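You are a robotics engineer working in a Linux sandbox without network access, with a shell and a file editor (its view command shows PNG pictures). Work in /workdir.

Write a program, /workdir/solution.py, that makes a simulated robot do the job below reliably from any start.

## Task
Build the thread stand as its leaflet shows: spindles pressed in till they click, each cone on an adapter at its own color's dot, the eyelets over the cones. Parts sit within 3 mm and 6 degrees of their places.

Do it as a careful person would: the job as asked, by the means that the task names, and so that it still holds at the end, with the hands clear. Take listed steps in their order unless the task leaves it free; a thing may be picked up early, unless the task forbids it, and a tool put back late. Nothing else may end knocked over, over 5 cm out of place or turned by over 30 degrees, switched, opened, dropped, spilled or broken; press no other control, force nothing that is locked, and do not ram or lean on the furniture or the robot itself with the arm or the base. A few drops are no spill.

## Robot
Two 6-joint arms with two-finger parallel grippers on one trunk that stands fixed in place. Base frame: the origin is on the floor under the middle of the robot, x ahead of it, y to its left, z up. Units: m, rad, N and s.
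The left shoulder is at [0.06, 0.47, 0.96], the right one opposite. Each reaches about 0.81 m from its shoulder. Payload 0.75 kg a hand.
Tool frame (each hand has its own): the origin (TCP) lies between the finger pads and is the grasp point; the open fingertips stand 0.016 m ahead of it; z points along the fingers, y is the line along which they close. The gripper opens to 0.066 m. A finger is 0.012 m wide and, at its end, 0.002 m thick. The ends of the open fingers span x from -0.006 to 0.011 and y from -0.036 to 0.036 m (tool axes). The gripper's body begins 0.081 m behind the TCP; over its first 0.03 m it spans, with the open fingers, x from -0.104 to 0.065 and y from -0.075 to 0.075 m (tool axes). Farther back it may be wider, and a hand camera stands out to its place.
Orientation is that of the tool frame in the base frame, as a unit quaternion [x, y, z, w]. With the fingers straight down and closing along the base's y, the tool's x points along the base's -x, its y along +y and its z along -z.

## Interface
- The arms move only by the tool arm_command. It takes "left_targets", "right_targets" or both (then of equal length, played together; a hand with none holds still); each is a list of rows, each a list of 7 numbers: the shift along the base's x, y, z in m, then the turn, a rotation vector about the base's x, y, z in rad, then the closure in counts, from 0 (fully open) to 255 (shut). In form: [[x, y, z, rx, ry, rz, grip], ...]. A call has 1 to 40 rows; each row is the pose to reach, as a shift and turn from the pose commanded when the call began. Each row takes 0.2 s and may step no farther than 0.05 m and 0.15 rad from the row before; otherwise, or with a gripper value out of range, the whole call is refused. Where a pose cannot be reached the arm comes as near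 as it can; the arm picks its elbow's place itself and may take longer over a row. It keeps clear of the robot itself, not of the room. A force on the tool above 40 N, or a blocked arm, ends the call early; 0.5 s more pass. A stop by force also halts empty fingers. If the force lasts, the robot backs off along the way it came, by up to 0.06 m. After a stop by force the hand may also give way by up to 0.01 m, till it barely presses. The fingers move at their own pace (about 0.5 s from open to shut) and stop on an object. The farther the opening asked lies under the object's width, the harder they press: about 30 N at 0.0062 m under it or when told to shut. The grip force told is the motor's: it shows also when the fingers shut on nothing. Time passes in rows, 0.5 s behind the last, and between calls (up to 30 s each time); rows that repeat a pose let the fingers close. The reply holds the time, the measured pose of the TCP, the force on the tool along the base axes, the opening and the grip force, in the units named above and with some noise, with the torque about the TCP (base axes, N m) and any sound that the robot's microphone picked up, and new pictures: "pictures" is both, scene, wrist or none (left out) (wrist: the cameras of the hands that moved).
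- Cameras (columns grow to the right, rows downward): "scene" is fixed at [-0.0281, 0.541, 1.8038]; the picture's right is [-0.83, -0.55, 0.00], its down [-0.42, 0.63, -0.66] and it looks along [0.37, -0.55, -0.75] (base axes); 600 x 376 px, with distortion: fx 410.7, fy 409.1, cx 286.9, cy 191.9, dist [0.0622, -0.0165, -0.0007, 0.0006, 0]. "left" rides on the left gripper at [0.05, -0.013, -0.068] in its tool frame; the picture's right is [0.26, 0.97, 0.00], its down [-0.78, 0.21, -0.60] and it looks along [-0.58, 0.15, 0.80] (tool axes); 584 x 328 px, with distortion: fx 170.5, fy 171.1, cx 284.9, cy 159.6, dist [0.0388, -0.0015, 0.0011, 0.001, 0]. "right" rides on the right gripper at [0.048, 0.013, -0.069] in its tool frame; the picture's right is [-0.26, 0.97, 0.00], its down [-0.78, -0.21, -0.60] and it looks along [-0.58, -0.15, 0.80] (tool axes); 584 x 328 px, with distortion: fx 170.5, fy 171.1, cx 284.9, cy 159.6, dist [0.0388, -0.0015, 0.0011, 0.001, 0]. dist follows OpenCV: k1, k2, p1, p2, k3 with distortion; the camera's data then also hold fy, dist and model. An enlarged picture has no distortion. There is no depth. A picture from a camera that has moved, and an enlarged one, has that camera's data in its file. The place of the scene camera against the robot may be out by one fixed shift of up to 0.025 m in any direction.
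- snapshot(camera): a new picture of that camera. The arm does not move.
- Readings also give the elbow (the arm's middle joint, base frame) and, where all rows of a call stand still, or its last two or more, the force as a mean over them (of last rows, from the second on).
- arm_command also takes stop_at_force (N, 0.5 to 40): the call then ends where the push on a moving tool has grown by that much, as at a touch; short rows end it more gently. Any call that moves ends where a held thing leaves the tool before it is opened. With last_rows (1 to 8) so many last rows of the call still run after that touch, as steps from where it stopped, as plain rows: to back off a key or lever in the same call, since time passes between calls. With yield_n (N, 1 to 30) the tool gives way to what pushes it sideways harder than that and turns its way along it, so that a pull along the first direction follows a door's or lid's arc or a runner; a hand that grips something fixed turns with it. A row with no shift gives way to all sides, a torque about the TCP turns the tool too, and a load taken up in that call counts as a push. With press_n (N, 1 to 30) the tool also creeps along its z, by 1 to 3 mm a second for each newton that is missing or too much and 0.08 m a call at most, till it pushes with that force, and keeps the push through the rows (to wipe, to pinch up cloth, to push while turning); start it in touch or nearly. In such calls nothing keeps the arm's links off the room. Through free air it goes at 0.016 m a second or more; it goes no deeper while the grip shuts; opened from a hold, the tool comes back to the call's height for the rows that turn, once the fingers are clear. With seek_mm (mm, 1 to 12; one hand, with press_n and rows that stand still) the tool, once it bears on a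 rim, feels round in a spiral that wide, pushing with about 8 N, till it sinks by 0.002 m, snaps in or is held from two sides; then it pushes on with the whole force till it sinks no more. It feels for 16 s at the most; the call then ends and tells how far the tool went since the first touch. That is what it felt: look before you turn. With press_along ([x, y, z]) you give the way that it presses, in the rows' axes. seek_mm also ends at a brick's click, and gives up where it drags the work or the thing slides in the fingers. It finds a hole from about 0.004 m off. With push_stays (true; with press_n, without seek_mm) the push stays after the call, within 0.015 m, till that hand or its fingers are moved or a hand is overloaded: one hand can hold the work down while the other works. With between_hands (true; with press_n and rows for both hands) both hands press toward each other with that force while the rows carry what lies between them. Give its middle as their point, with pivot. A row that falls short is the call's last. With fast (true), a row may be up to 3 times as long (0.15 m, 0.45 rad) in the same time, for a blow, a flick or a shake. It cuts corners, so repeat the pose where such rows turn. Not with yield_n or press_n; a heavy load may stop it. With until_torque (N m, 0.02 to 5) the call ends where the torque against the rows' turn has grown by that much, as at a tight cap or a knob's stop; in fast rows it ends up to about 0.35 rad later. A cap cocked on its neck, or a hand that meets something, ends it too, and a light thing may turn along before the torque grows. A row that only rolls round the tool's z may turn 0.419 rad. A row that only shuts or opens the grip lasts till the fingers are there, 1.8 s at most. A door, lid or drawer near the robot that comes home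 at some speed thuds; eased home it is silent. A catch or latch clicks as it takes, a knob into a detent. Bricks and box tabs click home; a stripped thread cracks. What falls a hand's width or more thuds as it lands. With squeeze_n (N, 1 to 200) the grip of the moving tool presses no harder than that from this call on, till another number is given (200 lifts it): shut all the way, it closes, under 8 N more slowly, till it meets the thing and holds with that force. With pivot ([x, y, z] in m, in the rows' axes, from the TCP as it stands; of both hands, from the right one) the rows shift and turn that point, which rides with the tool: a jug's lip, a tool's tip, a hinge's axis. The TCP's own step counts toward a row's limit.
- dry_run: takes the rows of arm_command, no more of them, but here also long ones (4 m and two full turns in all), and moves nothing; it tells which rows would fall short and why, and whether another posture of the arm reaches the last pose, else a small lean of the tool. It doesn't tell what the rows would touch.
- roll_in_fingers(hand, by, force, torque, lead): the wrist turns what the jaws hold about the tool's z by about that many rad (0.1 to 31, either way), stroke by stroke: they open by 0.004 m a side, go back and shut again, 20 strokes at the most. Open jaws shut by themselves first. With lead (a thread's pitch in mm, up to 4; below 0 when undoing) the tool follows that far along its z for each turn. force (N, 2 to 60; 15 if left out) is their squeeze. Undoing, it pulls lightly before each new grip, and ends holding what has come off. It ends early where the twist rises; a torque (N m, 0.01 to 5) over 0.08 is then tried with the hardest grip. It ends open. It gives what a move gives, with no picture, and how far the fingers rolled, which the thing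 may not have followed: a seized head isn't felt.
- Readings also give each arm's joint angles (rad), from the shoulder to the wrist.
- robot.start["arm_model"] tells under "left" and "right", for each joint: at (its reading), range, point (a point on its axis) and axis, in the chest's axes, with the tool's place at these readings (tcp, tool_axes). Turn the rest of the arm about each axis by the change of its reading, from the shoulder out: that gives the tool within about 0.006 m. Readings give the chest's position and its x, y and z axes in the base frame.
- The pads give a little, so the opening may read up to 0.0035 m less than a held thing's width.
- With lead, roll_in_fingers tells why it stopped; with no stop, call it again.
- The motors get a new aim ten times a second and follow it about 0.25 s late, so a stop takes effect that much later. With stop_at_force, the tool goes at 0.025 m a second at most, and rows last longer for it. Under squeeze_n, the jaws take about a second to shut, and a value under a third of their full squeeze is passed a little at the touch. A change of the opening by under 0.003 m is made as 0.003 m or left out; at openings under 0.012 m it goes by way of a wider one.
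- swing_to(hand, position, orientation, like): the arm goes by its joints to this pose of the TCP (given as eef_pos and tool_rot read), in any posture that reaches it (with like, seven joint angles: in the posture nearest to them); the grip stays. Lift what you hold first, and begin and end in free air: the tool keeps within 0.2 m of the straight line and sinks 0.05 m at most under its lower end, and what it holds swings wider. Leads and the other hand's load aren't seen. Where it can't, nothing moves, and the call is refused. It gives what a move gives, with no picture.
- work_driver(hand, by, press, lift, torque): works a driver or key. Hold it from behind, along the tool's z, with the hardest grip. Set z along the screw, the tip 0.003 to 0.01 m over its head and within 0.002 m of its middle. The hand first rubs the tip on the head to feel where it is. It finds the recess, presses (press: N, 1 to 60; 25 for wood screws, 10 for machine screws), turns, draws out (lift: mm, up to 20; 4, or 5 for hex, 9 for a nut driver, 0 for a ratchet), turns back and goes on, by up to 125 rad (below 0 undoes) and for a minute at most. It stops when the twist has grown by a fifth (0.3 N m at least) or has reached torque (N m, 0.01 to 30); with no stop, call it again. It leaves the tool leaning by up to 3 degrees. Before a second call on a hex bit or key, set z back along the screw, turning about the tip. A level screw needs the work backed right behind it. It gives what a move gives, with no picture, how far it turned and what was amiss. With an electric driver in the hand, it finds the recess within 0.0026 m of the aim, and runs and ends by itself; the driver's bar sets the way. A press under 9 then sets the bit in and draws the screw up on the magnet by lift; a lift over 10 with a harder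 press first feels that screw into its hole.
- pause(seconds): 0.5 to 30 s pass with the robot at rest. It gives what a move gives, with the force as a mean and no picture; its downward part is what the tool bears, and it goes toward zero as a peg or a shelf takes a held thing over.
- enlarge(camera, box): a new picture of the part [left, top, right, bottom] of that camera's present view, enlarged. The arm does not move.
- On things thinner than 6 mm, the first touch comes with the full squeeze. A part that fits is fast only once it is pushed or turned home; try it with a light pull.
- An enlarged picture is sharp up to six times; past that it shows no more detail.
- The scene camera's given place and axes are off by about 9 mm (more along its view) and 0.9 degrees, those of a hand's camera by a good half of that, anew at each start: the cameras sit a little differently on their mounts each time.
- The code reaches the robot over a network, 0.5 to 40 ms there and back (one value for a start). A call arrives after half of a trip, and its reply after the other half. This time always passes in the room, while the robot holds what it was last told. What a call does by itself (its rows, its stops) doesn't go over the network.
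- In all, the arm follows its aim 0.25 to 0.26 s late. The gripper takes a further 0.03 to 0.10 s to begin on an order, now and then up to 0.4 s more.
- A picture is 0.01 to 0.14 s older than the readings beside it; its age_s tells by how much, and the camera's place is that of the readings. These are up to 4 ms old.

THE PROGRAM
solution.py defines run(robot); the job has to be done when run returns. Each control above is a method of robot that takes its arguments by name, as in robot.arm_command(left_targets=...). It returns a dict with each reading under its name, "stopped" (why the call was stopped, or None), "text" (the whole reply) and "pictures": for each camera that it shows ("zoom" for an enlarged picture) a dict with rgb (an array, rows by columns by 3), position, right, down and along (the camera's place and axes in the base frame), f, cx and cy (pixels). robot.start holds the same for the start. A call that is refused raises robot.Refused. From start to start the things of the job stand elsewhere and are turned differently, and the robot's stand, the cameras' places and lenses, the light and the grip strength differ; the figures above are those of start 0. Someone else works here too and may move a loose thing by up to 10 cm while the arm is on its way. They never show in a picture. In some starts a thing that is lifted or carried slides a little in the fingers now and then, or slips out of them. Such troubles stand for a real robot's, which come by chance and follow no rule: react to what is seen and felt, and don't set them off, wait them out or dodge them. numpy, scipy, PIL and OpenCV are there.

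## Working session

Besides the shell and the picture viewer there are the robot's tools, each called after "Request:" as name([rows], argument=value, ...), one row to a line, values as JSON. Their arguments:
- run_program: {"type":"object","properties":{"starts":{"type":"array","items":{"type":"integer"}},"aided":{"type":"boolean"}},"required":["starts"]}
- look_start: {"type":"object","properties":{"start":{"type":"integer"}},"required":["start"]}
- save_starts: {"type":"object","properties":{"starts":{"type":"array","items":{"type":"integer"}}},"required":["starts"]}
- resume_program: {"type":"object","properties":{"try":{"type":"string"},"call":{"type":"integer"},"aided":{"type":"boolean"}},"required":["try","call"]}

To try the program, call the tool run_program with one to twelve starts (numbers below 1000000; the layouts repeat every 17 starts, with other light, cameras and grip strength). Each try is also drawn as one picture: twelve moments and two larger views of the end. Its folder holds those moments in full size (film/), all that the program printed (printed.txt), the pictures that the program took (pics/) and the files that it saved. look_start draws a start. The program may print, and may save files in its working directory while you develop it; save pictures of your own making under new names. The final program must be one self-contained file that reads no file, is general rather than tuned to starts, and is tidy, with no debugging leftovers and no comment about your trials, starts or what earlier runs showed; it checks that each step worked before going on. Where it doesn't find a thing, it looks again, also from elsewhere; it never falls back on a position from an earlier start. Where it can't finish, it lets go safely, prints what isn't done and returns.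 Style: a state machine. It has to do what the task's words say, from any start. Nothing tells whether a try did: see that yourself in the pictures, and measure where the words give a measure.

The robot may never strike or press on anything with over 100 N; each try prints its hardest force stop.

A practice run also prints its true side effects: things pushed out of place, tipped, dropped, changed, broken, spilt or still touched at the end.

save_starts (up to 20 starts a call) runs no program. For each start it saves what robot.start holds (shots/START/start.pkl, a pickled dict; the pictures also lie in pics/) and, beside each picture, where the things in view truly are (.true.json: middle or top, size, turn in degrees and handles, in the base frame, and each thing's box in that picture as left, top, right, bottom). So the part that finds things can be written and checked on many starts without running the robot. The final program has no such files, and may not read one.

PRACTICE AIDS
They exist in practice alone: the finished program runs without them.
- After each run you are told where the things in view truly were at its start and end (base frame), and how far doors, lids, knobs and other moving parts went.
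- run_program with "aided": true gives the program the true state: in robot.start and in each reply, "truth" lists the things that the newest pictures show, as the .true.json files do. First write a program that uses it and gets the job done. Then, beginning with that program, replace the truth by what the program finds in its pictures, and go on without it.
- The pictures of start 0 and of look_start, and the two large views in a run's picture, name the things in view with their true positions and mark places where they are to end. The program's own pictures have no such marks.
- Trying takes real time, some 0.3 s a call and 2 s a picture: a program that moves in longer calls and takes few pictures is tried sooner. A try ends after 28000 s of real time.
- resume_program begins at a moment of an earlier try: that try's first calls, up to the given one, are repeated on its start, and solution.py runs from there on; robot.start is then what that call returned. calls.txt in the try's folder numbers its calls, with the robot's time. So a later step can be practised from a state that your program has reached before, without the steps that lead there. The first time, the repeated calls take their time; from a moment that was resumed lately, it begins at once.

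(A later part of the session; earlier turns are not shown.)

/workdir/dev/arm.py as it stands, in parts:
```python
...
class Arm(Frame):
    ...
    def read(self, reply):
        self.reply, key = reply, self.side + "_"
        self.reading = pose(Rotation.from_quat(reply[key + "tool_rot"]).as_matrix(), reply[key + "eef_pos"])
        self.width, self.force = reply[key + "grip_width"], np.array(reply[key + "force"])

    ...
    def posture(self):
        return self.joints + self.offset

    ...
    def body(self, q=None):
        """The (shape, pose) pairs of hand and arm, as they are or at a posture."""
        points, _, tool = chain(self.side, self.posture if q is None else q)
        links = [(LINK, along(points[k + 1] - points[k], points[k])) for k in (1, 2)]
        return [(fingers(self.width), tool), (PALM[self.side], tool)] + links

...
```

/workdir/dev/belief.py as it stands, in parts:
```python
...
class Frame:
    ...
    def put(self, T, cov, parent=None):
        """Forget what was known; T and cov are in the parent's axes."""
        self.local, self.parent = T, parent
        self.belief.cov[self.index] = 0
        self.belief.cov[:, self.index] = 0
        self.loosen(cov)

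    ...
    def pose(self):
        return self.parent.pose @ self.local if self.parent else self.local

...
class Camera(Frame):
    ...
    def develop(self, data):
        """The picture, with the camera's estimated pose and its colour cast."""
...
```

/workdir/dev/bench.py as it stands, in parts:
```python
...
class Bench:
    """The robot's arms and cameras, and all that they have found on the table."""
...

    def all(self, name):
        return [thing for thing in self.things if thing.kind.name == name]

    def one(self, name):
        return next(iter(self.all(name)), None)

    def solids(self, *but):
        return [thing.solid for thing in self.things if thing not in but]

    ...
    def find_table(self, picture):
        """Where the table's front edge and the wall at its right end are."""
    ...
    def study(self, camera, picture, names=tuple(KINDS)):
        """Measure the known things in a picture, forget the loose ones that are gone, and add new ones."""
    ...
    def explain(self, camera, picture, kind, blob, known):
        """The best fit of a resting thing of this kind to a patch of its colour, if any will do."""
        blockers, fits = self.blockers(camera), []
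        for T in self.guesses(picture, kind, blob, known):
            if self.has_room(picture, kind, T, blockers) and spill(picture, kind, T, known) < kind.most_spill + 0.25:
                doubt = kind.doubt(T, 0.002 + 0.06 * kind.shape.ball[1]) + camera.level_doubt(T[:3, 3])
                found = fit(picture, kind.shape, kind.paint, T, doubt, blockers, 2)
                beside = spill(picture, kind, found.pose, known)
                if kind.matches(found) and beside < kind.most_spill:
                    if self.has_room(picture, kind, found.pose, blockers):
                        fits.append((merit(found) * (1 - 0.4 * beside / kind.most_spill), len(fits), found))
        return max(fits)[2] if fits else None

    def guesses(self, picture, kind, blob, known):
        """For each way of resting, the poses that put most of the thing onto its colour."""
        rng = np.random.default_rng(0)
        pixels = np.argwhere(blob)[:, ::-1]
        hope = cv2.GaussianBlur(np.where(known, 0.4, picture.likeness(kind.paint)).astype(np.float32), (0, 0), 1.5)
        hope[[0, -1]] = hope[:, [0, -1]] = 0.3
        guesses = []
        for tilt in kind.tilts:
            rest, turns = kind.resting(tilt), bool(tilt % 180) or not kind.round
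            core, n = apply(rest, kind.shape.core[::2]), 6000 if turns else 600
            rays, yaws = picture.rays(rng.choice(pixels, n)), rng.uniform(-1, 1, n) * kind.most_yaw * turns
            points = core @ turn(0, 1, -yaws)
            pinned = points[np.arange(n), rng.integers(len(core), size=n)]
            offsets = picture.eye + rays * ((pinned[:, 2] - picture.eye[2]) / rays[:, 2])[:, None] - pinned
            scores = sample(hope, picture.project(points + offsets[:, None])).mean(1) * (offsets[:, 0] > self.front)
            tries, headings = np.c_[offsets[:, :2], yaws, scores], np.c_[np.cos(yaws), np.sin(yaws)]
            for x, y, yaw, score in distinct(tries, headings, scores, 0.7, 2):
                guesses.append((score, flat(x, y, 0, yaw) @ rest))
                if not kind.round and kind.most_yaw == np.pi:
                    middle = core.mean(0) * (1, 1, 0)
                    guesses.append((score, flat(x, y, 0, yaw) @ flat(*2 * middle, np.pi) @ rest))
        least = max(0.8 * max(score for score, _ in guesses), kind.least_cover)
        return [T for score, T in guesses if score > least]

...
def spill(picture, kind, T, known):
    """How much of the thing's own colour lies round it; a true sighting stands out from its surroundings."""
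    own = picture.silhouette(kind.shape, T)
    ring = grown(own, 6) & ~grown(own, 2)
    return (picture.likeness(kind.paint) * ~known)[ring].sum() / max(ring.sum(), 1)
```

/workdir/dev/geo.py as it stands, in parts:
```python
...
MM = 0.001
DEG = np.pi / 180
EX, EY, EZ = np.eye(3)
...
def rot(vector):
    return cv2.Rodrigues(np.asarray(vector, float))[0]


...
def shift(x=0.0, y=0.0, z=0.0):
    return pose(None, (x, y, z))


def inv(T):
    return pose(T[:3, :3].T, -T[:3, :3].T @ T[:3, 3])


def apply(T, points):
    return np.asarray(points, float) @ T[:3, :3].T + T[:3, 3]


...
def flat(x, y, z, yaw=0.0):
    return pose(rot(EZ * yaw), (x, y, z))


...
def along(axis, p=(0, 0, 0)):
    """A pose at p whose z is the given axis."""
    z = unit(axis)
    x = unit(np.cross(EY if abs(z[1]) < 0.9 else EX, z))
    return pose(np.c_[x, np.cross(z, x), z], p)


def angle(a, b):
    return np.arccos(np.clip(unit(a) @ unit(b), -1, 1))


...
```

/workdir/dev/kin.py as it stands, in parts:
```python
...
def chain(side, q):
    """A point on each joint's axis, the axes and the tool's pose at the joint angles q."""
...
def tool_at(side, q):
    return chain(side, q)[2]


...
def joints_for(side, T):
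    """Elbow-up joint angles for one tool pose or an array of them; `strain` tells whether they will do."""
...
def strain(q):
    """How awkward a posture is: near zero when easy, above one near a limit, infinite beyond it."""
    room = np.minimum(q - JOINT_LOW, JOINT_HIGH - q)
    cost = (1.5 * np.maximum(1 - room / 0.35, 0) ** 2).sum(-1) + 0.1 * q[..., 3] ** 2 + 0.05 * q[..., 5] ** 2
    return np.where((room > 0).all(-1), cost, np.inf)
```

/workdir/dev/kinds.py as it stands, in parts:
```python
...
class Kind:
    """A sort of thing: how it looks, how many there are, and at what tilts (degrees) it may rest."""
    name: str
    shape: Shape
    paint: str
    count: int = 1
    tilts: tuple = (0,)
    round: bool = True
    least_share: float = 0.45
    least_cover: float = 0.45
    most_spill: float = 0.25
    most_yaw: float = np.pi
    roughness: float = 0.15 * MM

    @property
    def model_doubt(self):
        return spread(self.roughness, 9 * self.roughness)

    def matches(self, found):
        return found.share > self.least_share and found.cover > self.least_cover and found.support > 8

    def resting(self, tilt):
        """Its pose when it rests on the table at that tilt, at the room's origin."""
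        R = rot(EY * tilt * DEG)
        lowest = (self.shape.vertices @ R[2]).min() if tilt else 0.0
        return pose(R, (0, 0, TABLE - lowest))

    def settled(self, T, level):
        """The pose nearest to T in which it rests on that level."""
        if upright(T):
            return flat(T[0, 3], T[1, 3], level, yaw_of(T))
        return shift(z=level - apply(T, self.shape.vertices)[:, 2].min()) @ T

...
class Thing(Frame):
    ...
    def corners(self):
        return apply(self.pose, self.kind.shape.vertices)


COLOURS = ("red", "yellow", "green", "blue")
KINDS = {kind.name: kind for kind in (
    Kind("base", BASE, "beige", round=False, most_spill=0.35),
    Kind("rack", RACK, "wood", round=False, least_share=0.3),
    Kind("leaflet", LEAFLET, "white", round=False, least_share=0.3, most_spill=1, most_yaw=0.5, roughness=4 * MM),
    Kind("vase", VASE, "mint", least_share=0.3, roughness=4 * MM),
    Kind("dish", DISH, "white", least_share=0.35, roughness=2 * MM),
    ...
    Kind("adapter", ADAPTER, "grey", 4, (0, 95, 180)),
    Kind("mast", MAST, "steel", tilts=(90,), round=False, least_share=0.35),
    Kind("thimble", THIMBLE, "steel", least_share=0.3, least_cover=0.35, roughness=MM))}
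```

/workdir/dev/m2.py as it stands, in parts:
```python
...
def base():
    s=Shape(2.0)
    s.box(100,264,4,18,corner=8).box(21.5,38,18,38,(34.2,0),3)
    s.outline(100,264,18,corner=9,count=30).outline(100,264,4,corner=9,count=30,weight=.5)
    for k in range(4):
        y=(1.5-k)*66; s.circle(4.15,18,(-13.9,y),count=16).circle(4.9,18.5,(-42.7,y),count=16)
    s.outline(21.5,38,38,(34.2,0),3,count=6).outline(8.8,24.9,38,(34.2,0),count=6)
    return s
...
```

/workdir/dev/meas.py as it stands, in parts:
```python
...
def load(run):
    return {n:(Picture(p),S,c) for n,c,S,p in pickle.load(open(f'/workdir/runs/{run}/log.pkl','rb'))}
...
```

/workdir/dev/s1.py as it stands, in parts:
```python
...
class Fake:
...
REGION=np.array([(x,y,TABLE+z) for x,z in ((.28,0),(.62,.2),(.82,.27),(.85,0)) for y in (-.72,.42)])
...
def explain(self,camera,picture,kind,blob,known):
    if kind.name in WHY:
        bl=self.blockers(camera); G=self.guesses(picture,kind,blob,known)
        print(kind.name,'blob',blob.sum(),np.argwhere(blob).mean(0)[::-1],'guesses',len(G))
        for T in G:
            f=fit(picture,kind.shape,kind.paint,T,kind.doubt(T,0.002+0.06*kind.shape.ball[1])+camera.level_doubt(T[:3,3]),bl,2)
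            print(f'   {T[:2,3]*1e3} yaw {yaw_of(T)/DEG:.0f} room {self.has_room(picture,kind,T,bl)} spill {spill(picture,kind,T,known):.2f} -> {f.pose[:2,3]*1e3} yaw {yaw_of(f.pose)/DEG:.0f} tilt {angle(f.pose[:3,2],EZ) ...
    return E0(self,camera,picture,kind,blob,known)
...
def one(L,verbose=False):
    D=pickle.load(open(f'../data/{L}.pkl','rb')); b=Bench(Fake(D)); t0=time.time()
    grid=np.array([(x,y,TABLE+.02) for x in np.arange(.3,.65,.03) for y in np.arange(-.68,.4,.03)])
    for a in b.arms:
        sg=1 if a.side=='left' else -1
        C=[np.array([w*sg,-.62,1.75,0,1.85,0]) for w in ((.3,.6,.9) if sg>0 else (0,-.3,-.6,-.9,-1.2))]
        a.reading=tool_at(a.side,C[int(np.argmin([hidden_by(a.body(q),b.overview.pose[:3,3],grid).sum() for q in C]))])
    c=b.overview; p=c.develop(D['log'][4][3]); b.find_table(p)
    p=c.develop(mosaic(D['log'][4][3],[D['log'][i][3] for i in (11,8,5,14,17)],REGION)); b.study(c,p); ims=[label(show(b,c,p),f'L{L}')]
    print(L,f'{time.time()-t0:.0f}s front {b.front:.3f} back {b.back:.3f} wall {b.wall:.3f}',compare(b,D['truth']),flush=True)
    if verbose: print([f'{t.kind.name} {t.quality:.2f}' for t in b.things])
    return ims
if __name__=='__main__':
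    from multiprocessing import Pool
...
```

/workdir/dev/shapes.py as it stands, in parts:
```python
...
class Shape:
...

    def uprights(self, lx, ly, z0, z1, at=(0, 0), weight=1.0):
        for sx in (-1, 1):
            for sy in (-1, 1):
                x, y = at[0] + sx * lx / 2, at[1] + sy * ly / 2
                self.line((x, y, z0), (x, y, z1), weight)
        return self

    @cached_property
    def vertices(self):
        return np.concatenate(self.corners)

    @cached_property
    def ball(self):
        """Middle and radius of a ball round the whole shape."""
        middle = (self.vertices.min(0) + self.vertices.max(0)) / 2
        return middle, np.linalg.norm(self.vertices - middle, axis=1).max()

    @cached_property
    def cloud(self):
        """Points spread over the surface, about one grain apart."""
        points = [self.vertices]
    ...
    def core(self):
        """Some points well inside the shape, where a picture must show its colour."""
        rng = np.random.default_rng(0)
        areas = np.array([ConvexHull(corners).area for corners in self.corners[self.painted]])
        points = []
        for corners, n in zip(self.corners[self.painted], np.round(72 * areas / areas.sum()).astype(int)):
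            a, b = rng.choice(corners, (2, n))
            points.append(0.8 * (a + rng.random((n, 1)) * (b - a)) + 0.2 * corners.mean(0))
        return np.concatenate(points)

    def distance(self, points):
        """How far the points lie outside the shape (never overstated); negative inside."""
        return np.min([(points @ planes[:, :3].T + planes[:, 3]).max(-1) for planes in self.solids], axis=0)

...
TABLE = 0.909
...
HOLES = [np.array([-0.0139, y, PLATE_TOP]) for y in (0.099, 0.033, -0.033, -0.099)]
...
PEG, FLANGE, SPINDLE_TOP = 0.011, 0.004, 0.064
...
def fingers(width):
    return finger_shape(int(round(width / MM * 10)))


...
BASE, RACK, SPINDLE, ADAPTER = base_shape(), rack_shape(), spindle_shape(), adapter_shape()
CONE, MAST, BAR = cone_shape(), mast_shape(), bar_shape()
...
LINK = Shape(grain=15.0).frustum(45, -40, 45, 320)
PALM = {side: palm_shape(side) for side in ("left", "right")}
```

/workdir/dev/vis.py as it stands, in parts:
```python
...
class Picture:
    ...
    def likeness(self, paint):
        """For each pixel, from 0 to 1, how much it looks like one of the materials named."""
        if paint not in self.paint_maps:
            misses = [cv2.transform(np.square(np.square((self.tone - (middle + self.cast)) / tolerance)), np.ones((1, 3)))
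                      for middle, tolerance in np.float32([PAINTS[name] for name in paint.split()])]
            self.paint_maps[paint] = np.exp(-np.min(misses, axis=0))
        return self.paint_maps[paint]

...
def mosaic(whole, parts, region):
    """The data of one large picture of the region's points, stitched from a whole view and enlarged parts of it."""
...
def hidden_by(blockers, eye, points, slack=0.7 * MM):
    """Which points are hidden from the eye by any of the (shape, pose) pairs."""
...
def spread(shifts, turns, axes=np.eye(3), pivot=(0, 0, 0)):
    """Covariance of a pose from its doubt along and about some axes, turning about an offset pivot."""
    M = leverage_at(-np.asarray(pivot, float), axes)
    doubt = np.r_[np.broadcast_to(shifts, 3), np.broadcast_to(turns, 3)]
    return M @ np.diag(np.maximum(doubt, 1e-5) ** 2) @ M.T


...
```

View /workdir/v/a.png

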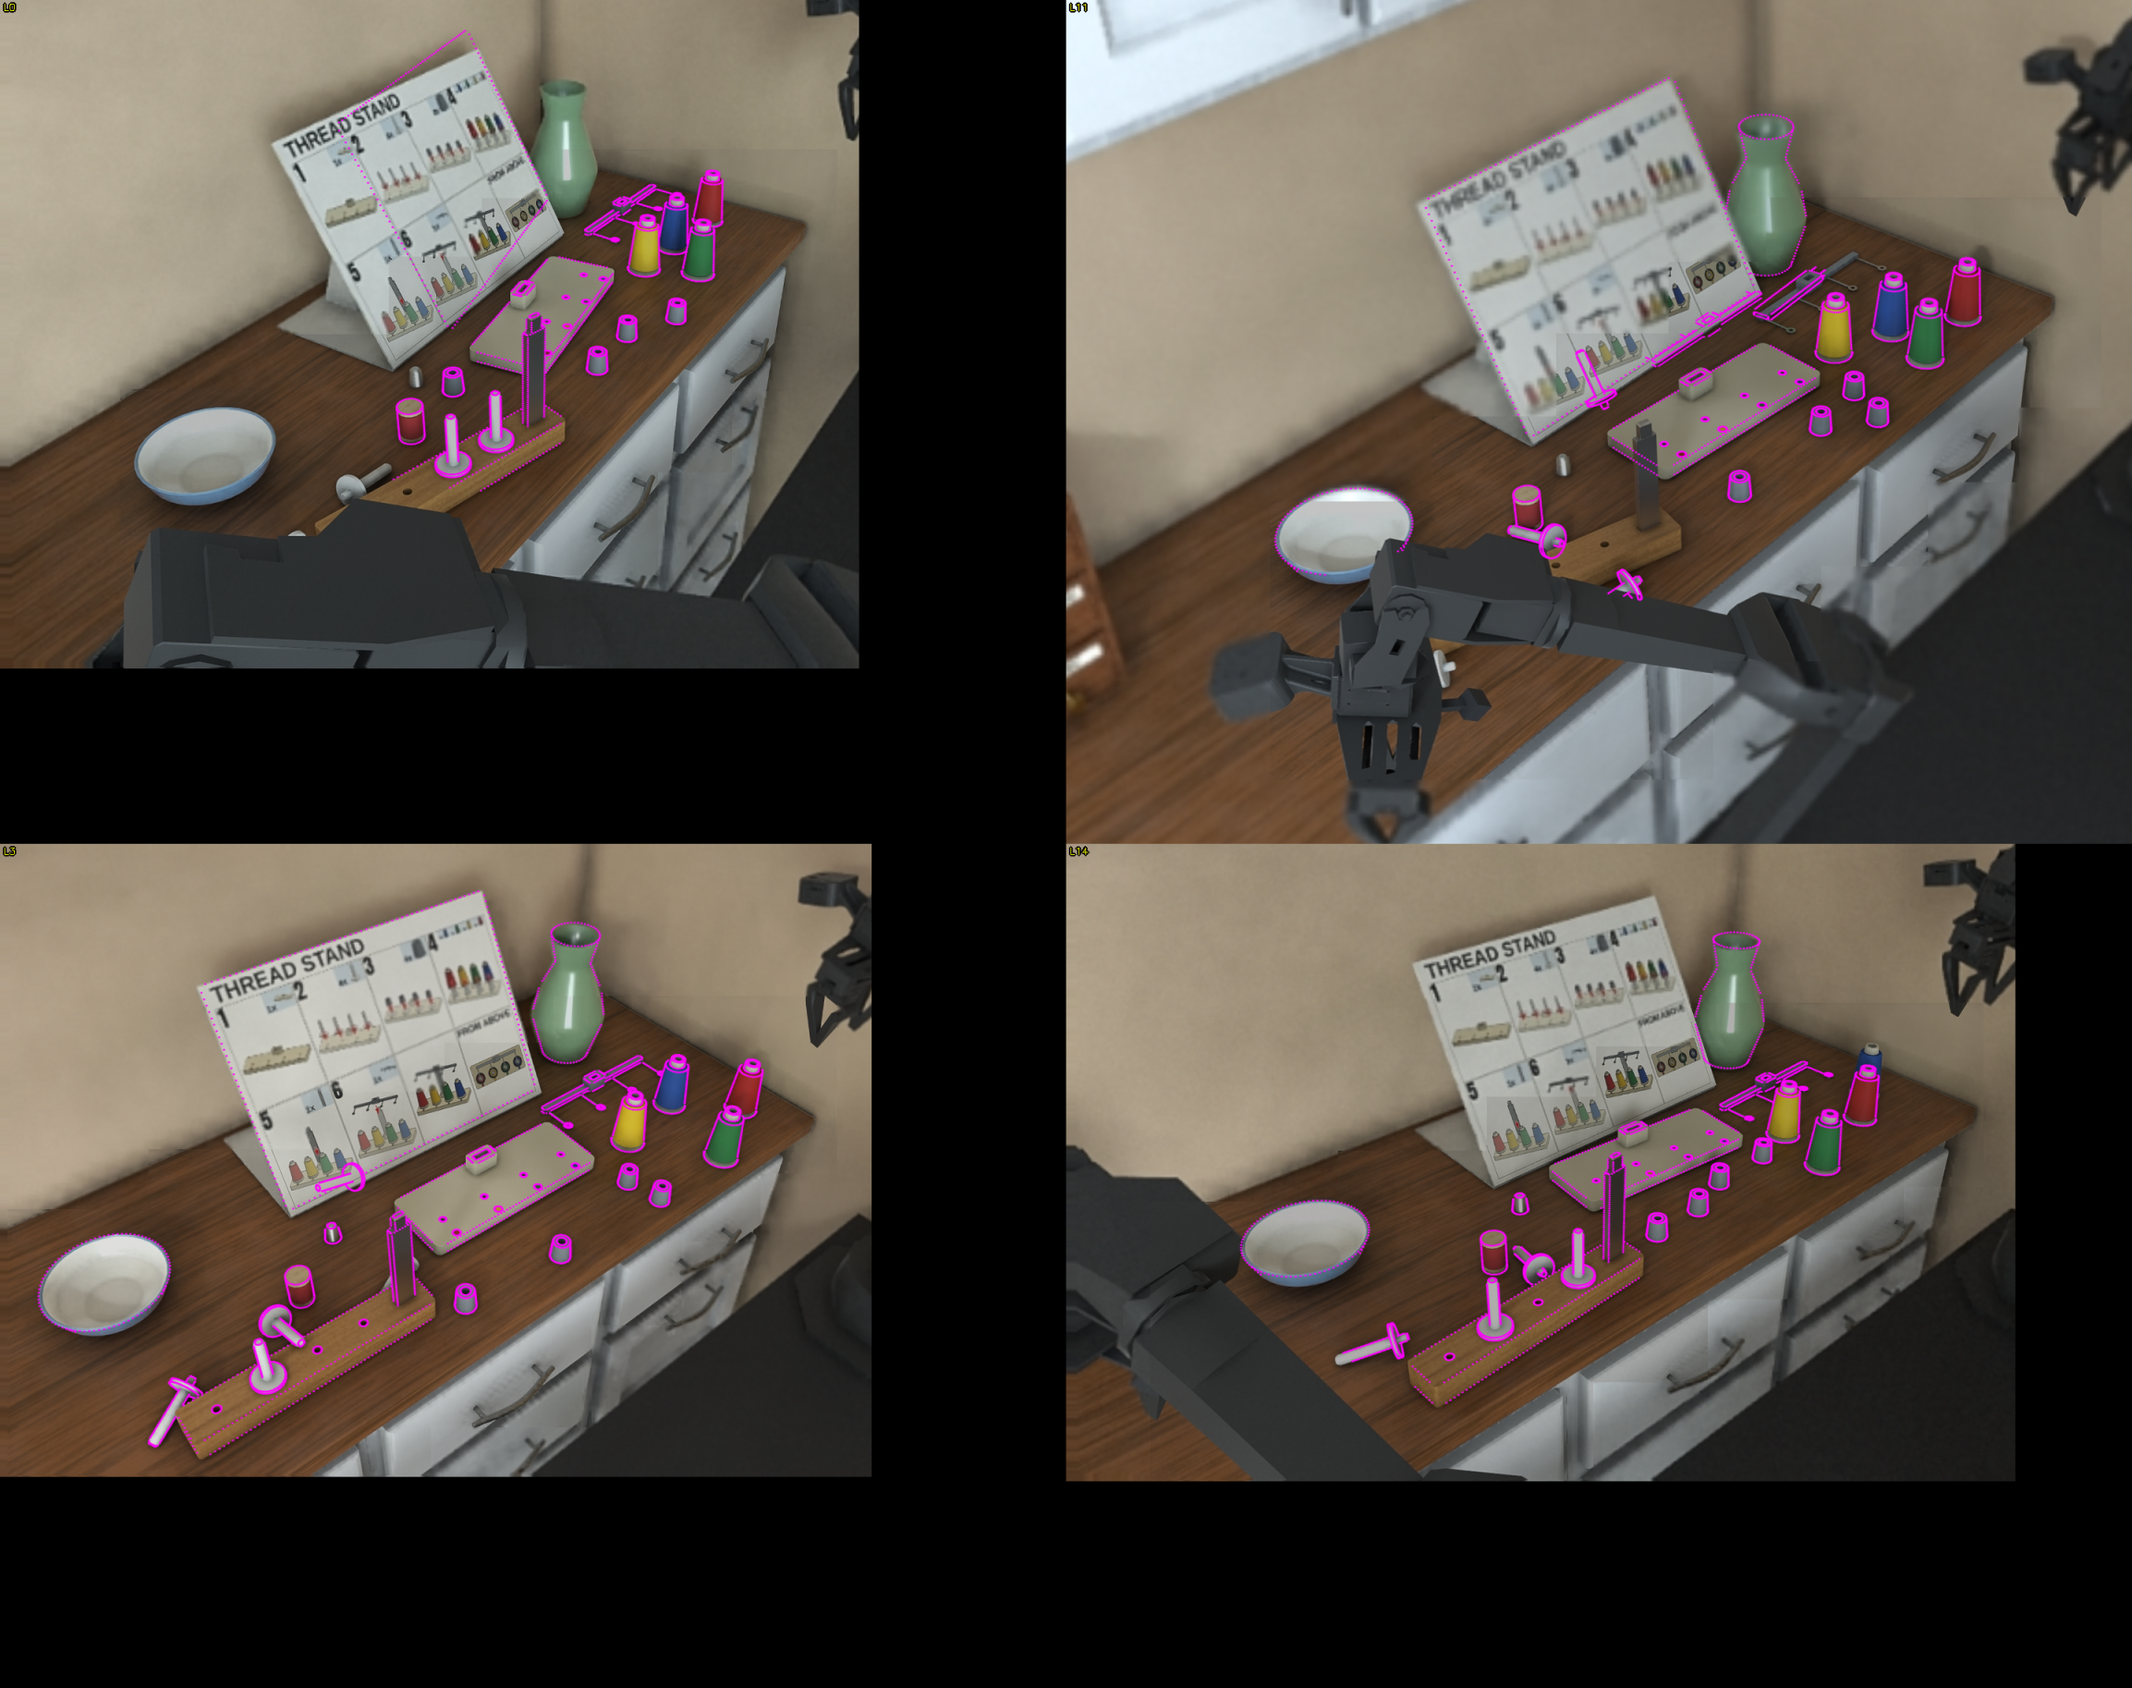

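```bash
cd /workdir/dev; python - <<'E'
s=open('shapes.py').read()
s=s.replace('''            points.append(0.8 * (a + rng.random((n, 1)) * (b - a)) + 0.2 * corners.mean(0))''','''            inset = min(0.2, 0.012 / self.ball[1])
            points.append((1 - inset) * (a + rng.random((n, 1)) ** 2 * (b - a)) + inset * corners.mean(0))''')
open('shapes.py','w').write(s)
s=open('bench.py').read()
s=s.replace("spill(picture, kind, T, known)","spill(picture, kind, T)").replace("spill(picture, kind, found.pose, known)","spill(picture, kind, found.pose)")
s=s.replace("(picture.likeness(kind.paint) * ~known)[ring].sum()","picture.likeness(kind.paint)[ring].sum()")
s=s.replace("0.002 + 0.06 * kind.shape.ball[1])","0.002 + 0.06 * kind.shape.ball[1] + 2 * kind.roughness)")
open('bench.py','w').write(s)
s=open('s1.py').read()
s=s.replace("spill(picture,kind,T,known)","spill(picture,kind,T)").replace("spill(picture,kind,f.pose,known)","spill(picture,kind,f.pose)").replace("0.06*kind.shape.ball[1])","0.06*kind.shape.ball[1]+2*kind.roughness)")
open('s1.py','w').write(s)
E
timeout 560 python s1.py | cut -c1-600 | sed 's/front.*off//'
```

```text
1 15s  [5. 3.] worst 2 MISS thimble[0.59, 0.03]
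0 19s  [  5. -11.] worst 21 MISS mast[0.414, -0.01]; MISS spindle[0.481, 0.269]; MISS spindle[0.511, 0.154]; MISS spindle[0.441, 0.099]; MISS spindle[0.427, 0.042]; MISS rack[0.442, 0.104]; FALSE spindle [0.46 0.08] q0.60; FALSE spindle [0.45 0.02] q0.62; short dish; short thimble
2 14s  [ -1. -27.] worst 17 MISS thimble[0.59, 0.03]
3 13s  [-1. -1.] worst 15 MISS spindle[0.43, 0.013]
4 16s  [ 1. -4.] worst 6 MISS mast[0.506, 0.063]; MISS rack[0.491, 0.18]; MISS leaflet[0.74, -0.171]; MISS thimble[0.59, 0.03]; FALSE rack [0.49 0.23] q0.54; FALSE leaflet [ 0.76 -0.18] q0.64
5 15s  [ 8. 17.] worst 10 
7 13s  [8. 8.] worst 4 MISS thimble[0.59, 0.03]
6 17s  [ 8. -5.] worst 11 MISS leaflet[0.694, -0.29]
9 15s  [-6.  2.] worst 4 short leaflet
8 17s  [13. -1.] worst 18 MISS spindle[0.432, -0.078]; FALSE spindle [0.67 0.53] q0.39
10 13s  [-16. -11.] worst 12 MISS thimble[0.54, -0.07]
11 15s  [-9. 27.] worst 18 MISS mast[0.429, 0.066]; MISS spindle[0.465, 0.36]; MISS spindle[0.513, 0.203]; MISS rack[0.462, 0.179]; MISS thimble[0.59, 0.03]
12 13s  [ -8. -17.] worst 15 MISS thimble[0.64, -0.02]
13 15s  [-1. 20.] worst 6 MISS thimble[0.59, -0.02]
14 12s  [-8.  3.] worst 8 MISS blue cone[0.436, -0.598]; TILT spindle 91/102; MISS leaflet[0.691, -0.229]
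15 13s  [ -2. -10.] worst 18 MISS thimble[0.54, 0.03]
16 9s  [-5. -2.] worst 5 
```

```bash
cd /workdir; ls runs/012_start117; head -8 runs/012_start117/calls.txt | cut -c1-200; ls runs/012_start117/pics | head -5; du -sh runs; df -h . | tail -1
```

```text
calls.txt
film
film.png
log.pkl
pics
printed.txt
solution.py
1 0.0 s snapshot
2 0.1 s enlarge
3 2.6 s arm_command
4 2.6 s snapshot
5 2.6 s enlarge
6 5.6 s arm_command
7 5.6 s snapshot
8 5.6 s enlarge
000_left.json
000_left.png
000_right.json
000_right.png
000_scene.json
947M	runs
/dev/vda        252G  2.8G   79G   4% /
```

```bash
cd /workdir/dev; python - <<'E'
s=open('shapes.py').read()
s=s.replace('''    @cached_property
    def ball(self):''','''    @cached_property
    def bounds(self):
        return self.vertices.min(0), self.vertices.max(0)

    @cached_property
    def ball(self):''').replace("middle = (self.vertices.min(0) + self.vertices.max(0)) / 2","middle = np.mean(self.bounds, axis=0)")
open('shapes.py','w').write(s)
s=open('kinds.py').read()
s=s.replace("    round: bool = True\n","    symmetry: int = 24\n").replace('''    @property
    def model_doubt''','''    @property
    def round(self):
        return self.symmetry > 2

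    @property
    def twins(self):
        """The turns that leave it as it is."""
        return np.array([flat(0, 0, 0, 2 * np.pi * k / self.symmetry) for k in range(self.symmetry)])

    @property
    def model_doubt''').replace('tilts=(90,), round=False','tilts=(90,), symmetry=2').replace("round=False","symmetry=1")
open('kinds.py','w').write(s)
s=open('bench.py').read()
s=s.replace("if not kind.round and kind.most_yaw == np.pi:","if kind.symmetry == 1 and kind.most_yaw == np.pi:")
s=s.replace('''    def all(self, name):''','''    def other(self, arm):
        return self.arms[arm is self.arms[0]]

    def all(self, name):''')
open('bench.py','w').write(s)
E
cat > plan.py <<'E'
from bench import *

# ---------------------------------------------------------------- planning grips and ways

DOWN = np.diag([-1.0, 1.0, -1.0])
PAD_MIDDLE = 0.003
STAND_OFF = 0.055
HOVER = 0.015
PASS_COST = 3.0
# The least room, and ample room, for the fingers, the rest of the hand, the forearm and a load.
AT_WORK = np.array([(1.2, 7), (5, 20), (10, 25), (1, 5)]) * MM
ON_THE_WAY = np.array([(2, 25), (4, 30), (8, 30), (2, 25)]) * MM

# Where each shape may be gripped: the point and the width (mm), the jaws' turn (degrees), and how bad a place it is.
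HOLDS = {SPINDLE: [((0, 0, z), 11, 0, cost) for z, cost in ((17, 0.3), (25, 0), (33, 0), (42, 0.1), (52, 0.4))],
         ADAPTER: [((0, 0, 16), 22.5, 0, 0), ((0, 0, 7), 24, 0, 1), ((0, 0, 21), 21.5, 0, 0.6)],
         CONE: [((0, 0, 57), 34.5, 0, 0), ((0, 0, 25), 40, 0, 1)],
         MAST: [((0, 0, z), width, spin, cost) for width, spin in ((24, 0), (8, 90))
                for z, cost in ((50, 0.3), (80, 0), (100, 0), (122, 0.1))],
         BAR: [hold for spin in (0, 180) for hold in (((0, 0, 14), 32, spin, 0), ((0, 0, 10), 20, spin + 90, 0.2),
                                                      ((0, 66, 3), 10, spin + 90, 4), ((0, -66, 3), 10, spin + 90, 4))]}
Grip = namedtuple("Grip", "pose width opening cost")
Option = namedtuple("Option", "cost choice")
NO_OPTION = Option(np.inf, None)


def between(a, A, b, B, enough):
    """The room between two placed shapes, if it is less than enough."""
    T, room = inv(A) @ B, enough
    for shape, points in ((a, apply(T, b.cloud)), (b, apply(inv(T), a.vertices))):
        near = ((points > shape.bounds[0] - enough) & (points < shape.bounds[1] + enough)).all(1)
        if near.any():
            room = min(room, shape.distance(points[near]).min())
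    return room


def hand(side, T, width):
    return [(fingers(round(width, 3)), T), (PALM[side], T)]


class Space:
    """The free room among some solids, over the table and short of the wall."""

    def __init__(self, solids, floor=-np.inf, wall=-np.inf):
        self.solids, self.floor, self.wall = solids, floor, wall
        self.middles = np.array([apply(T, shape.ball[0]) for shape, T in solids])
        self.radii = np.array([shape.ball[1] for shape, _ in solids])

    def room(self, shape, T, enough):
        _, y, z = apply(T, shape.vertices).min(0)
        room = min(enough, z - self.floor, y - self.wall)
        apart = np.linalg.norm(self.middles - apply(T, shape.ball[0]), axis=1) - self.radii - shape.ball[1]
        for k in np.argsort(apart):
            if room > max(apart[k], 0):
                room = between(shape, T, *self.solids[k], room)
        return room

    def crowding(self, parts, margins=AT_WORK):
        """0 where all of an arm's parts have ample room, 1 or more where one has too little."""
        worst = 0.0
        for (shape, T), (least, ample) in zip(parts, margins):
            if worst < 1:
                worst = max(worst, (ample - self.room(shape, T, ample)) / (ample - least))
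        return worst

    def cost(self, stages):
        """The cost of the most crowded of several stages of a move."""
        worst = 0.0
        for parts in stages:
            worst = max(worst, self.crowding(parts))
            if worst >= 1:
                return np.inf
        return 4 * worst ** 2


def space_for(bench, arm, *but):
    return Space(bench.solids(arm.load, *but) + bench.other(arm).body(), TABLE, bench.wall)


def limb(side, q, width):
    """Fingers, hand and forearm at a posture."""
    points, _, tool = chain(side, q)
    return hand(side, tool, width) + [(LINK, along(points[3] - points[2], points[2]))]


def backing(side, T, width, distances=(0, 0.025, STAND_OFF)):
    """The stages of a hand that comes up to, or backs off from, the pose T."""
    return (limb(side, joints_for(side, T @ shift(z=-d)), width) for d in distances)


def ease(side, tools, lift=0.0):
    """The strain of working at these tool poses, backing off from them, and rising from them."""
    stages = [joints_for(side, T) for T in (tools, tools @ shift(z=-STAND_OFF), shift(z=lift) @ tools)]
    smooth = np.ptp(stages, axis=0).max(-1) < 1.2
    return np.where(smooth, np.mean([strain(q) for q in stages], axis=0), np.inf)


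def cheapest(estimates, settle, limit=300):
    """The best option that settle(*index) gives, trying the indices in the order of their low estimates."""
    best = NO_OPTION
    for k in np.argsort(estimates, axis=None, kind="stable")[:limit]:
        if not estimates.flat[k] < best.cost - 0.15:
            break
        extra, choice = settle(*np.unravel_index(k, estimates.shape))
        if estimates.flat[k] + extra < best.cost:
            best = Option(estimates.flat[k] + extra, choice)
    return best


@lru_cache(maxsize=None)
def grips_on(shape):
    """The tool poses in a shape's frame, leaning either way, in which the open hand has room round it."""
    grips, itself = [], Space([(shape, np.eye(4))])
    for point, width, spin, cost in HOLDS[shape]:
        for lean in np.arange(-165, 180, 15) * DEG:
            R = rot(EZ * spin * DEG) @ rot(-EY * lean) @ DOWN
            for depth, play, extra in ((4, 7, 0), (9, 7, 0.4), (9, 4, 1.2), (12, 5, 2.0)):
                T = pose(R, np.array(point) * MM) @ shift(-PAD_MIDDLE, 0, -depth * MM)
                opening = (width + 2 * play) * MM
                crowding = itself.crowding(hand("right", T, opening), AT_WORK * (1, 0.55))
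                if crowding < 1:
                    grips.append(Grip(T, width * MM, opening, cost + extra + 2 * crowding ** 2))
    return grips


class Plan:
    """How one part gets from where it is into the hand that can put it on its seat."""

    def __init__(self, bench, part, seat, lead):
        self.bench, self.part, self.lead = bench, part, lead
        self.fitter = min(bench.arms, key=lambda arm: np.linalg.norm(SHOULDER[arm.side] - seat[:3, 3]))
        self.seats, self.grips = seat @ part.kind.twins, grips_on(part.kind.shape)
        self.poses = part.kind.twins @ np.array([grip.pose for grip in self.grips])[:, None]
        self.costs = np.array([[grip.cost] for grip in self.grips])
        self.seat_estimates = self.seat_ease(seat @ self.poses).min(1, keepdims=True)
        self.spaces = {arm: Space(bench.solids(part), TABLE, bench.wall) for arm in bench.arms}
        self.seat_cost = lru_cache(None)(lambda k: self.seating(self.grips[k]).cost - self.seat_estimates[k, 0])
        self.pass_cost = lru_cache(None)(lambda k, giver: self.taking(giver, self.grips[k], self.hands_cost).cost)

    def seat_ease(self, tools):
        return ease(self.fitter.side, tools, self.lead + HOVER) + 1.5 * (1 + tools[..., 2, 2])

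    def seating(self, grip):
        """The best way round to seat the part in this grip: its pose on the seat."""
        side, tools = self.fitter.side, self.seats @ grip.pose

        def settle(k):
            lifted = [limb(side, joints_for(side, shift(z=z) @ tools[k]), grip.width)
                      for z in (self.lead / 2, self.lead + HOVER)]
            return self.spaces[self.fitter].cost([*backing(side, tools[k], grip.opening), *lifted]), self.seats[k]
        return cheapest(self.seat_ease(tools), settle)

    def picking(self, arms, lift):
        """The best of these arms and its grip to pick the part up with."""
        tools = self.part.pose @ self.poses
        estimates = np.array([ease(arm.side, tools, lift) + self.costs + self.onward_estimates(arm) for arm in arms])

        def settle(a, k, j):
            arm, grip = arms[a], self.grips[k]._replace(pose=self.poses[k, j])
            lifted = limb(arm.side, joints_for(arm.side, shift(z=lift) @ tools[k, j]), grip.width)
            cost = self.spaces[arm].cost([*backing(arm.side, tools[k, j], grip.opening), lifted])
            if np.isfinite(cost):
                cost += self.onward_cost(arm, k) - self.onward_estimates(arm)[k, 0]
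            return cost, (arm, grip)
        return cheapest(estimates, settle, 3000)

    def onward_estimates(self, arm):
        """Low estimates of what is still to do once the arm holds the part, for each grip."""
        least = (self.seat_estimates + self.costs).min()
        if arm is self.fitter:
            return np.minimum(self.seat_estimates, 2 * PASS_COST + least + 2)
        return np.full_like(self.costs, PASS_COST + least)

    def onward_cost(self, arm, k):
        if arm is not self.fitter:
            return PASS_COST + self.pass_cost(k, arm)
        direct = self.seat_estimates[k, 0] + self.seat_cost(k) if np.isfinite(self.seat_estimates[k, 0]) else np.inf
        return min(direct, 2 * PASS_COST + (self.seat_estimates + self.costs).min() + 6)

    def hands_cost(self, giver, held, grip):
        """How much the two hands crowd each other while one comes up and the other leaves."""
        cost, pairs = 0.0, ((giver, held, self.bench.other(giver), grip), (self.bench.other(giver), grip, giver, held))
        for holder, hold, mover, move in pairs:
            if np.isfinite(cost):
                space = Space(hand(holder.side, hold.pose, hold.width))
                cost += space.cost(hand(mover.side, move.pose @ shift(z=-d), move.opening) for d in (0, 0.03))
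        return Option(cost, grip)

    def taking(self, giver, held, judge):
        """The best grip for the other hand to take the part over with."""
        taker = self.bench.other(giver)
        apart = np.linalg.norm(self.poses[..., :3, 3] - held.pose[:3, 3], axis=-1)
        facing = self.poses[..., :3, 2] @ held.pose[:3, 2]
        estimates = self.costs + self.onward_estimates(taker) + np.maximum(facing + 0.3, 0)
        estimates = np.where((facing < 0.35) & (apart > 0.016), estimates, np.inf)

        def settle(k, j):
            cost, choice = judge(giver, held, self.grips[k]._replace(pose=self.poses[k, j]))
            if np.isfinite(cost) and (taker is self.fitter or judge != self.hands_cost):
                cost += self.onward_cost(taker, k) - self.onward_estimates(taker)[k, 0]
            return cost, choice
        return cheapest(estimates, settle, 400)

    def passing(self, giver, held):
        """The part's pose where the hands meet, and the other hand's grip."""
        rng, taker = np.random.default_rng(0), self.bench.other(giver)
        meetings = np.tile(np.eye(4), (12000, 1, 1))
        meetings[:, :3, :3] = Rotation.random(len(meetings), rng).as_matrix()
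        low = np.array([max(self.bench.front + 0.04, 0.36), -0.12, TABLE + 0.14])
        meetings[:, :3, 3] = low + rng.random((len(meetings), 3)) * (0.07, 0.24, 0.16)
        meetings = meetings @ inv(shift(*self.part.kind.shape.ball[0]))
        giving = ease(giver.side, meetings @ held.pose) + 4 * (meetings[:, 2, 3] - low[2])
        best = np.argsort(giving)[:1500]
        meetings, giving = meetings[best], giving[best]

        def judge(giver, held, grip):
            cost = self.hands_cost(giver, held, grip).cost
            if not np.isfinite(cost):
                return NO_OPTION

            def settle(k):
                stages = [*backing(giver.side, meetings[k] @ held.pose, held.opening, (0, STAND_OFF)),
                          *backing(taker.side, meetings[k] @ grip.pose, grip.opening, (0, STAND_OFF))]
                worst = max(self.spaces[giver].crowding(parts, ON_THE_WAY * 1.5) for parts in stages)
                return 4 * worst ** 2 if worst < 1 else np.inf, (meetings[k], grip)
            meeting = cheapest(giving + ease(taker.side, meetings @ grip.pose), settle, 25)
            return Option(cost + meeting.cost - giving[0], meeting.choice)
        return self.taking(giver, held, judge)


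def tucked(waist):
    return np.array([waist, -0.62, 1.75, 0.0, 1.85, 0.0])


def route(space, arm, goal):
    """The postures to pass through on the best way to the goal, or None where every way is blocked."""
    def stage(q):
        parts = limb(arm.side, q, arm.width)
        return parts + [(arm.load.kind.shape, parts[0][1] @ arm.load.local)] if arm.load else parts

    def exits(q):
        T = tool_at(arm.side, q)
        near = [joints_for(arm.side, shift(z=up) @ T @ shift(z=-back))
                for back, up in ((0, 0.05), (0.05, 0), (0, 0.11), (0.05, 0.09))]
        near = [[q]] + [[q, p] for p in near if np.isfinite(strain(p)) and np.abs(p - q).max() < 1]
        return near + [way + [tucked(q[0])] for way in near]

    @lru_cache(maxsize=None)
    def leg_cost(a, b):
        count, total = int(sweep(a, b) / 0.02) + 1, 0.0
        for q in np.linspace(a, b, count + 1)[1:]:
            crowding = space.crowding(stage(q), ON_THE_WAY)
            if crowding > tightest:
                return np.inf
            total += crowding ** 2 * sweep(a, b) / count
        return total

    def settle(k):
        cost = 0.0
        for a, b in zip(ways[k], ways[k][1:]):
            cost += 60 * leg_cost(tuple(a), tuple(b)) if np.isfinite(cost) else 0
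        return cost, ways[k]

    tightest = max(1.0, *(space.crowding(stage(q), ON_THE_WAY) + 0.02 for q in (arm.posture, goal)))
    ways = [out + back[::-1] for out in exits(arm.posture) for back in exits(goal)]
    lengths = np.array([sum(sweep(a, b) + 0.03 for a, b in zip(way, way[1:])) for way in ways])
    return cheapest(lengths, settle).choice


def sweep(a, b):
    """Roughly how far the hand travels between two postures."""
    return np.linalg.norm(np.subtract(a, b) * (0.5, 0.5, 0.4, 0.22, 0.22, 0.12))
E
cat > paper.py <<'E'
"""dry planning of the whole job on recorded surveys"""
import s1; from s1 import *
from plan import *
import plan
def surveyed(L):
    D=pickle.load(open(f'../data/{L}.pkl','rb')); b=Bench(Fake(D))
    grid=np.array([(x,y,TABLE+.02) for x in np.arange(.3,.65,.03) for y in np.arange(-.68,.4,.03)])
    for a in b.arms:
        sg=1 if a.side=='left' else -1
        C=[np.array([w*sg,-.62,1.75,0,1.85,0]) for w in ((.3,.6,.9) if sg>0 else (0,-.3,-.6,-.9,-1.2))]
        a.reading=tool_at(a.side,C[int(np.argmin([hidden_by(a.body(q),b.overview.pose[:3,3],grid).sum() for q in C]))])
    c=b.overview; p=c.develop(D['log'][4][3]); b.find_table(p)
    b.study(c,c.develop(mosaic(D['log'][4][3],[D['log'][i][3] for i in (11,8,5,14,17)],REGION)))
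    return D,b
def cached(L):
    fn=f'../data/sv{L}.pkl'
    if not os.path.exists(fn):
        D,b=surveyed(L); pickle.dump(([(t.kind.name,t.pose) for t in b.things],b.front,b.wall,D['start']),open(fn,'wb'))
    th,fr,wall,st=pickle.load(open(fn,'rb')); b=Bench(Fake({'start':st})); b.front,b.wall=fr,wall
    b.things=[Thing(b.belief,KINDS[n],T,spread(0,0)) for n,T in th]
    for a,w in zip(b.arms,(1.1,0)): a.reading=tool_at(a.side,tucked(w))
    return b
def desc(g,kind):
    z=g.pose[:3,2]; pt=apply(g.pose,(PAD_MIDDLE,0,.006))
    return f"h{pt[2]*1e3:.0f} w{g.width*1e3:.0f} l{np.sign(-g.pose[2,0]+1e-9)*angle(z,-EZ)/DEG:.0f} c{g.cost:.1f}"
def go(b,arm,T,log):
    t=time.time(); q=joints_for(arm.side,T) if T.shape==(4,4) else T; r=route(space_for(b,arm),arm,q); arm.reading=tool_at(arm.side,q)
    log.append(f"r{len(r)-1 if r else 'FAIL'}"+(f'({time.time()-t:.0f}s)' if time.time()-t>2 else ''))
def paper(L):
    b=cached(L); base=b.one('base').pose; out=[f'== L{L}']
    jobs=[('spindle',shift(*h),PEG) for h in HOLES]+[('adapter',shift(*h)@shift(z=FLANGE),.06) for h in HOLES]+[(c+' cone',shift(*h)@shift(z=FLANGE),.06) for c,h in zip(COLOURS,HOLES)]+[('mast',shift(.0342,0,.018),.02),('bar',shift(.0342,0,.158),.018)]
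    done=[]
    for name,S,lead in jobs:
        c=[t for t in b.all(name) if t not in done]
        if not c:
            t=Thing(b.belief,KINDS[name],base@S,spread(0,0)); b.things.append(t); done.append(t); out.append(f'{name}: unseen'); continue
        t0=time.time(); P=[Plan(b,t,base@S,lead) for t in c]; O=[p.picking(b.arms,.04) for p in P]; k=int(np.argmin([o.cost for o in O])); p,o,t=P[k],O[k],c[k]; log=[f'{name} tilt{angle(t.pose[:3,2],EZ)/DEG:.0f} {o.cost:.1f} {time.time()-t0:.0f}s']
        if o.choice:
            arm,g=o.choice; log.append(arm.side[0]+' '+desc(g,t.kind)); arm.width=g.opening; go(b,arm,t.pose@g.pose@shift(z=-STAND_OFF),log)
            arm.reading=shift(z=.04)@t.pose@g.pose; arm.width=g.width; arm.load=t; t.put(inv(g.pose),spread(0,0),arm)
            for n in range(3):
                s=p.seating(g) if arm is p.fitter else NO_OPTION
                if s.choice is not None: break
                t0=time.time(); o=p.passing(arm,g)
                if not o.choice: log.append('PASS FAIL'); break
                M,g2=o.choice; tk=b.other(arm); log.append(f'| pass {o.cost:.1f} {time.time()-t0:.0f}s z{M[2,3]-TABLE:.2f} {desc(g2,t.kind)}'); go(b,arm,M@g.pose,log); tk.width=g2.opening; go(b,tk,M@g2.pose@shift(z=-STAND_OFF),log)
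                tk.reading=M@g2.pose; tk.width=g2.width; arm.load=None; tk.load=t; t.put(inv(g2.pose),spread(0,0),tk); arm.reading=arm.reading@shift(z=-STAND_OFF); go(b,arm,tucked(1.1 if arm.side=='left' else 0),log); arm,g=tk,g2
            if s.choice is not None:
                log.append(f'| seat {s.cost:.1f} q{np.round(joints_for(arm.side,s.choice@g.pose),1)}'.replace('  ',' ')); go(b,arm,shift(z=lead+HOVER)@s.choice@g.pose,log); arm.reading=s.choice@g.pose@shift(z=-STAND_OFF)
            arm.load=None
        else: log.append('PICK FAIL')
        t.put(base@S,spread(0,0)); done.append(t); out.append(' '.join(log))
    print('\n'.join(out),flush=True)
if __name__=='__main__':
    from multiprocessing import Pool
    with Pool(2) as P: P.map(paper,[int(a) for a in sys.argv[1:]] or range(17),1)
E
time timeout 560 python paper.py 5 7
```

```text
== L7
spindle tilt0 5.3 54s l h19 w11 l60 c0.7 r2 | pass 1.9 1s z0.14 h54 w11 l-45 c0.8 r2 r1 r1 | seat 0.6 q[0.4 0.7 1. 0.8 1.4 1.7] r1
spindle tilt102 6.4 15s l h17 w11 l90 c1.6 r1 | pass 1.0 7s z0.20 h50 w11 l15 c0.4 r2 r1 r1 | seat 0.1 q[ 0.6 0.5 1.1 -0.  1.3 0.1] r3
spindle tilt102 inf 4s PICK FAIL
spindle tilt106 inf 2s PICK FAIL
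adapter tilt0 1.1 2s r h19 w22 l30 c0.4 r2 | seat 0.7 q[ 0.7 0.5 1.3 -0.2 0.8 0.3] r2
adapter tilt0 0.8 2s r h19 w22 l15 c0.4 r1 | seat 0.4 q[ 0.6 0.5 1.2 0.  1.2 -0.2] r2
adapter tilt0 0.8 2s r h19 w22 l0 c0.4 r1 | seat 0.4 q[ 0.5 0.6 1.1 -0.  1.5 -0.5] r2
adapter tilt0 0.8 1s r h19 w22 l0 c0.4 r2 | seat 0.4 q[ 0.4 0.5 1.3 -0.  1.4 -0.6] r2
red cone tilt0 0.2 0s r h55 w34 l30 c0.0 r3 | seat 0.2 q[ 0.7 0.5 1.2 0.  0.9 -0.1] r3
yellow cone tilt0 0.1 0s r h55 w34 l15 c0.0 r2 | seat 0.1 q[ 0.6 0.5 1.1 -0.  1.3 0.1] r2
green cone tilt0 0.1 0s r h55 w34 l15 c0.0 r2 | seat 0.1 q[ 0.5 0.4 1.3 -0.  1.2 0. ] r2
blue cone tilt0 0.0 0s r h55 w34 l0 c0.0 r2 | seat 0.0 q[ 0.4 0.4 1.2 -0.  1.5 -0.1] r2
mast tilt0 0.8 0s r h121 w8 l45 c0.1 r2 | seat 0.6 q[ 0.3 0.6 1.  0.8 1.4 -1.3] r3
bar tilt0 4.1 0s r h19 w32 l30 c3.2 r1 | seat 0.5 q[ 0.6 0.5 0.9 -0.3 1.4 0.6] r2
== L5
spindle tilt71 4.0 47s l h16 w11 l-75 c0.3 r1 | pass 0.9 0s z0.13 h50 w11 l30 c0.4 r3 r1 r1 | seat 0.2 q[ 0.7 0.6 1.1 -0.1 1.  0.2] r3
spindle tilt72 4.4 49s l h18 w11 l-75 c0.7 r2 | pass 0.9 0s z0.16 h50 w11 l30 c0.4 r2 r1 r1 | seat 0.2 q[ 0.6 0.4 1.3 -0.  0.9 0. ] r3
spindle tilt0 5.4 40s l h19 w11 l60 c0.7 r2 | pass 1.7 0s z0.14 h54 w11 l-45 c0.8 r2 r2 r1 | seat 0.6 q[0.2 0.7 1. 0.8 1.6 1.4] r3
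spindle tilt100 8.3 2s r h45 w11 l60 c2.1 r3 | seat 2.4 q[ 0.7 0.5 1.5 -1.1 1.3 1.9] r3
adapter tilt0 1.1 1s r h19 w22 l30 c0.4 r2 | seat 0.7 q[ 0.7 0.6 1.2 -0.1 0.9 0.2] r2
adapter tilt0 1.0 2s r h19 w22 l15 c0.4 r2 | seat 0.6 q[ 0.5 0.6 1. -0.  1.2 0. ] r2
adapter tilt0 0.9 1s r h19 w22 l15 c0.4 r2 | seat 0.5 q[ 0.4 0.5 1.2 0.1 1.2 -0.4] r2
adapter tilt0 0.9 1s r h19 w22 l15 c0.4 r2 | seat 0.5 q[ 0.3 0.4 1.4 0.1 1.1 -0.2] r3
red cone tilt0 0.3 0s r h55 w34 l30 c0.0 r3 | seat 0.3 q[ 0.7 0.6 1.1 -0.1 1.  0.2] r3
yellow cone tilt0 0.2 0s r h55 w34 l30 c0.0 r2 | seat 0.2 q[ 0.6 0.4 1.3 -0.  0.9 0. ] r3
green cone tilt0 0.1 0s r h55 w34 l15 c0.0 r2 | seat 0.1 q[ 0.4 0.5 1.1 0.  1.3 -0.1] r2
blue cone tilt0 0.1 0s r h55 w34 l15 c0.0 r3 | seat 0.1 q[ 0.3 0.4 1.3 -0.  1.2 0.1] r2
mast tilt0 1.2 0s r h99 w24 l60 c0.0 r3 | seat 0.9 q[ 0.6 0.4 1.5 -1.1 0.6 1.3] r3
bar tilt0 4.9 0s r h18 w32 l45 c3.9 r3 | seat 0.5 q[ 0.6 0.4 1.1 -0.5 1.  0.7] r3
real	2m42.592s
user	4m23.608s
sys	0m0.584s
```

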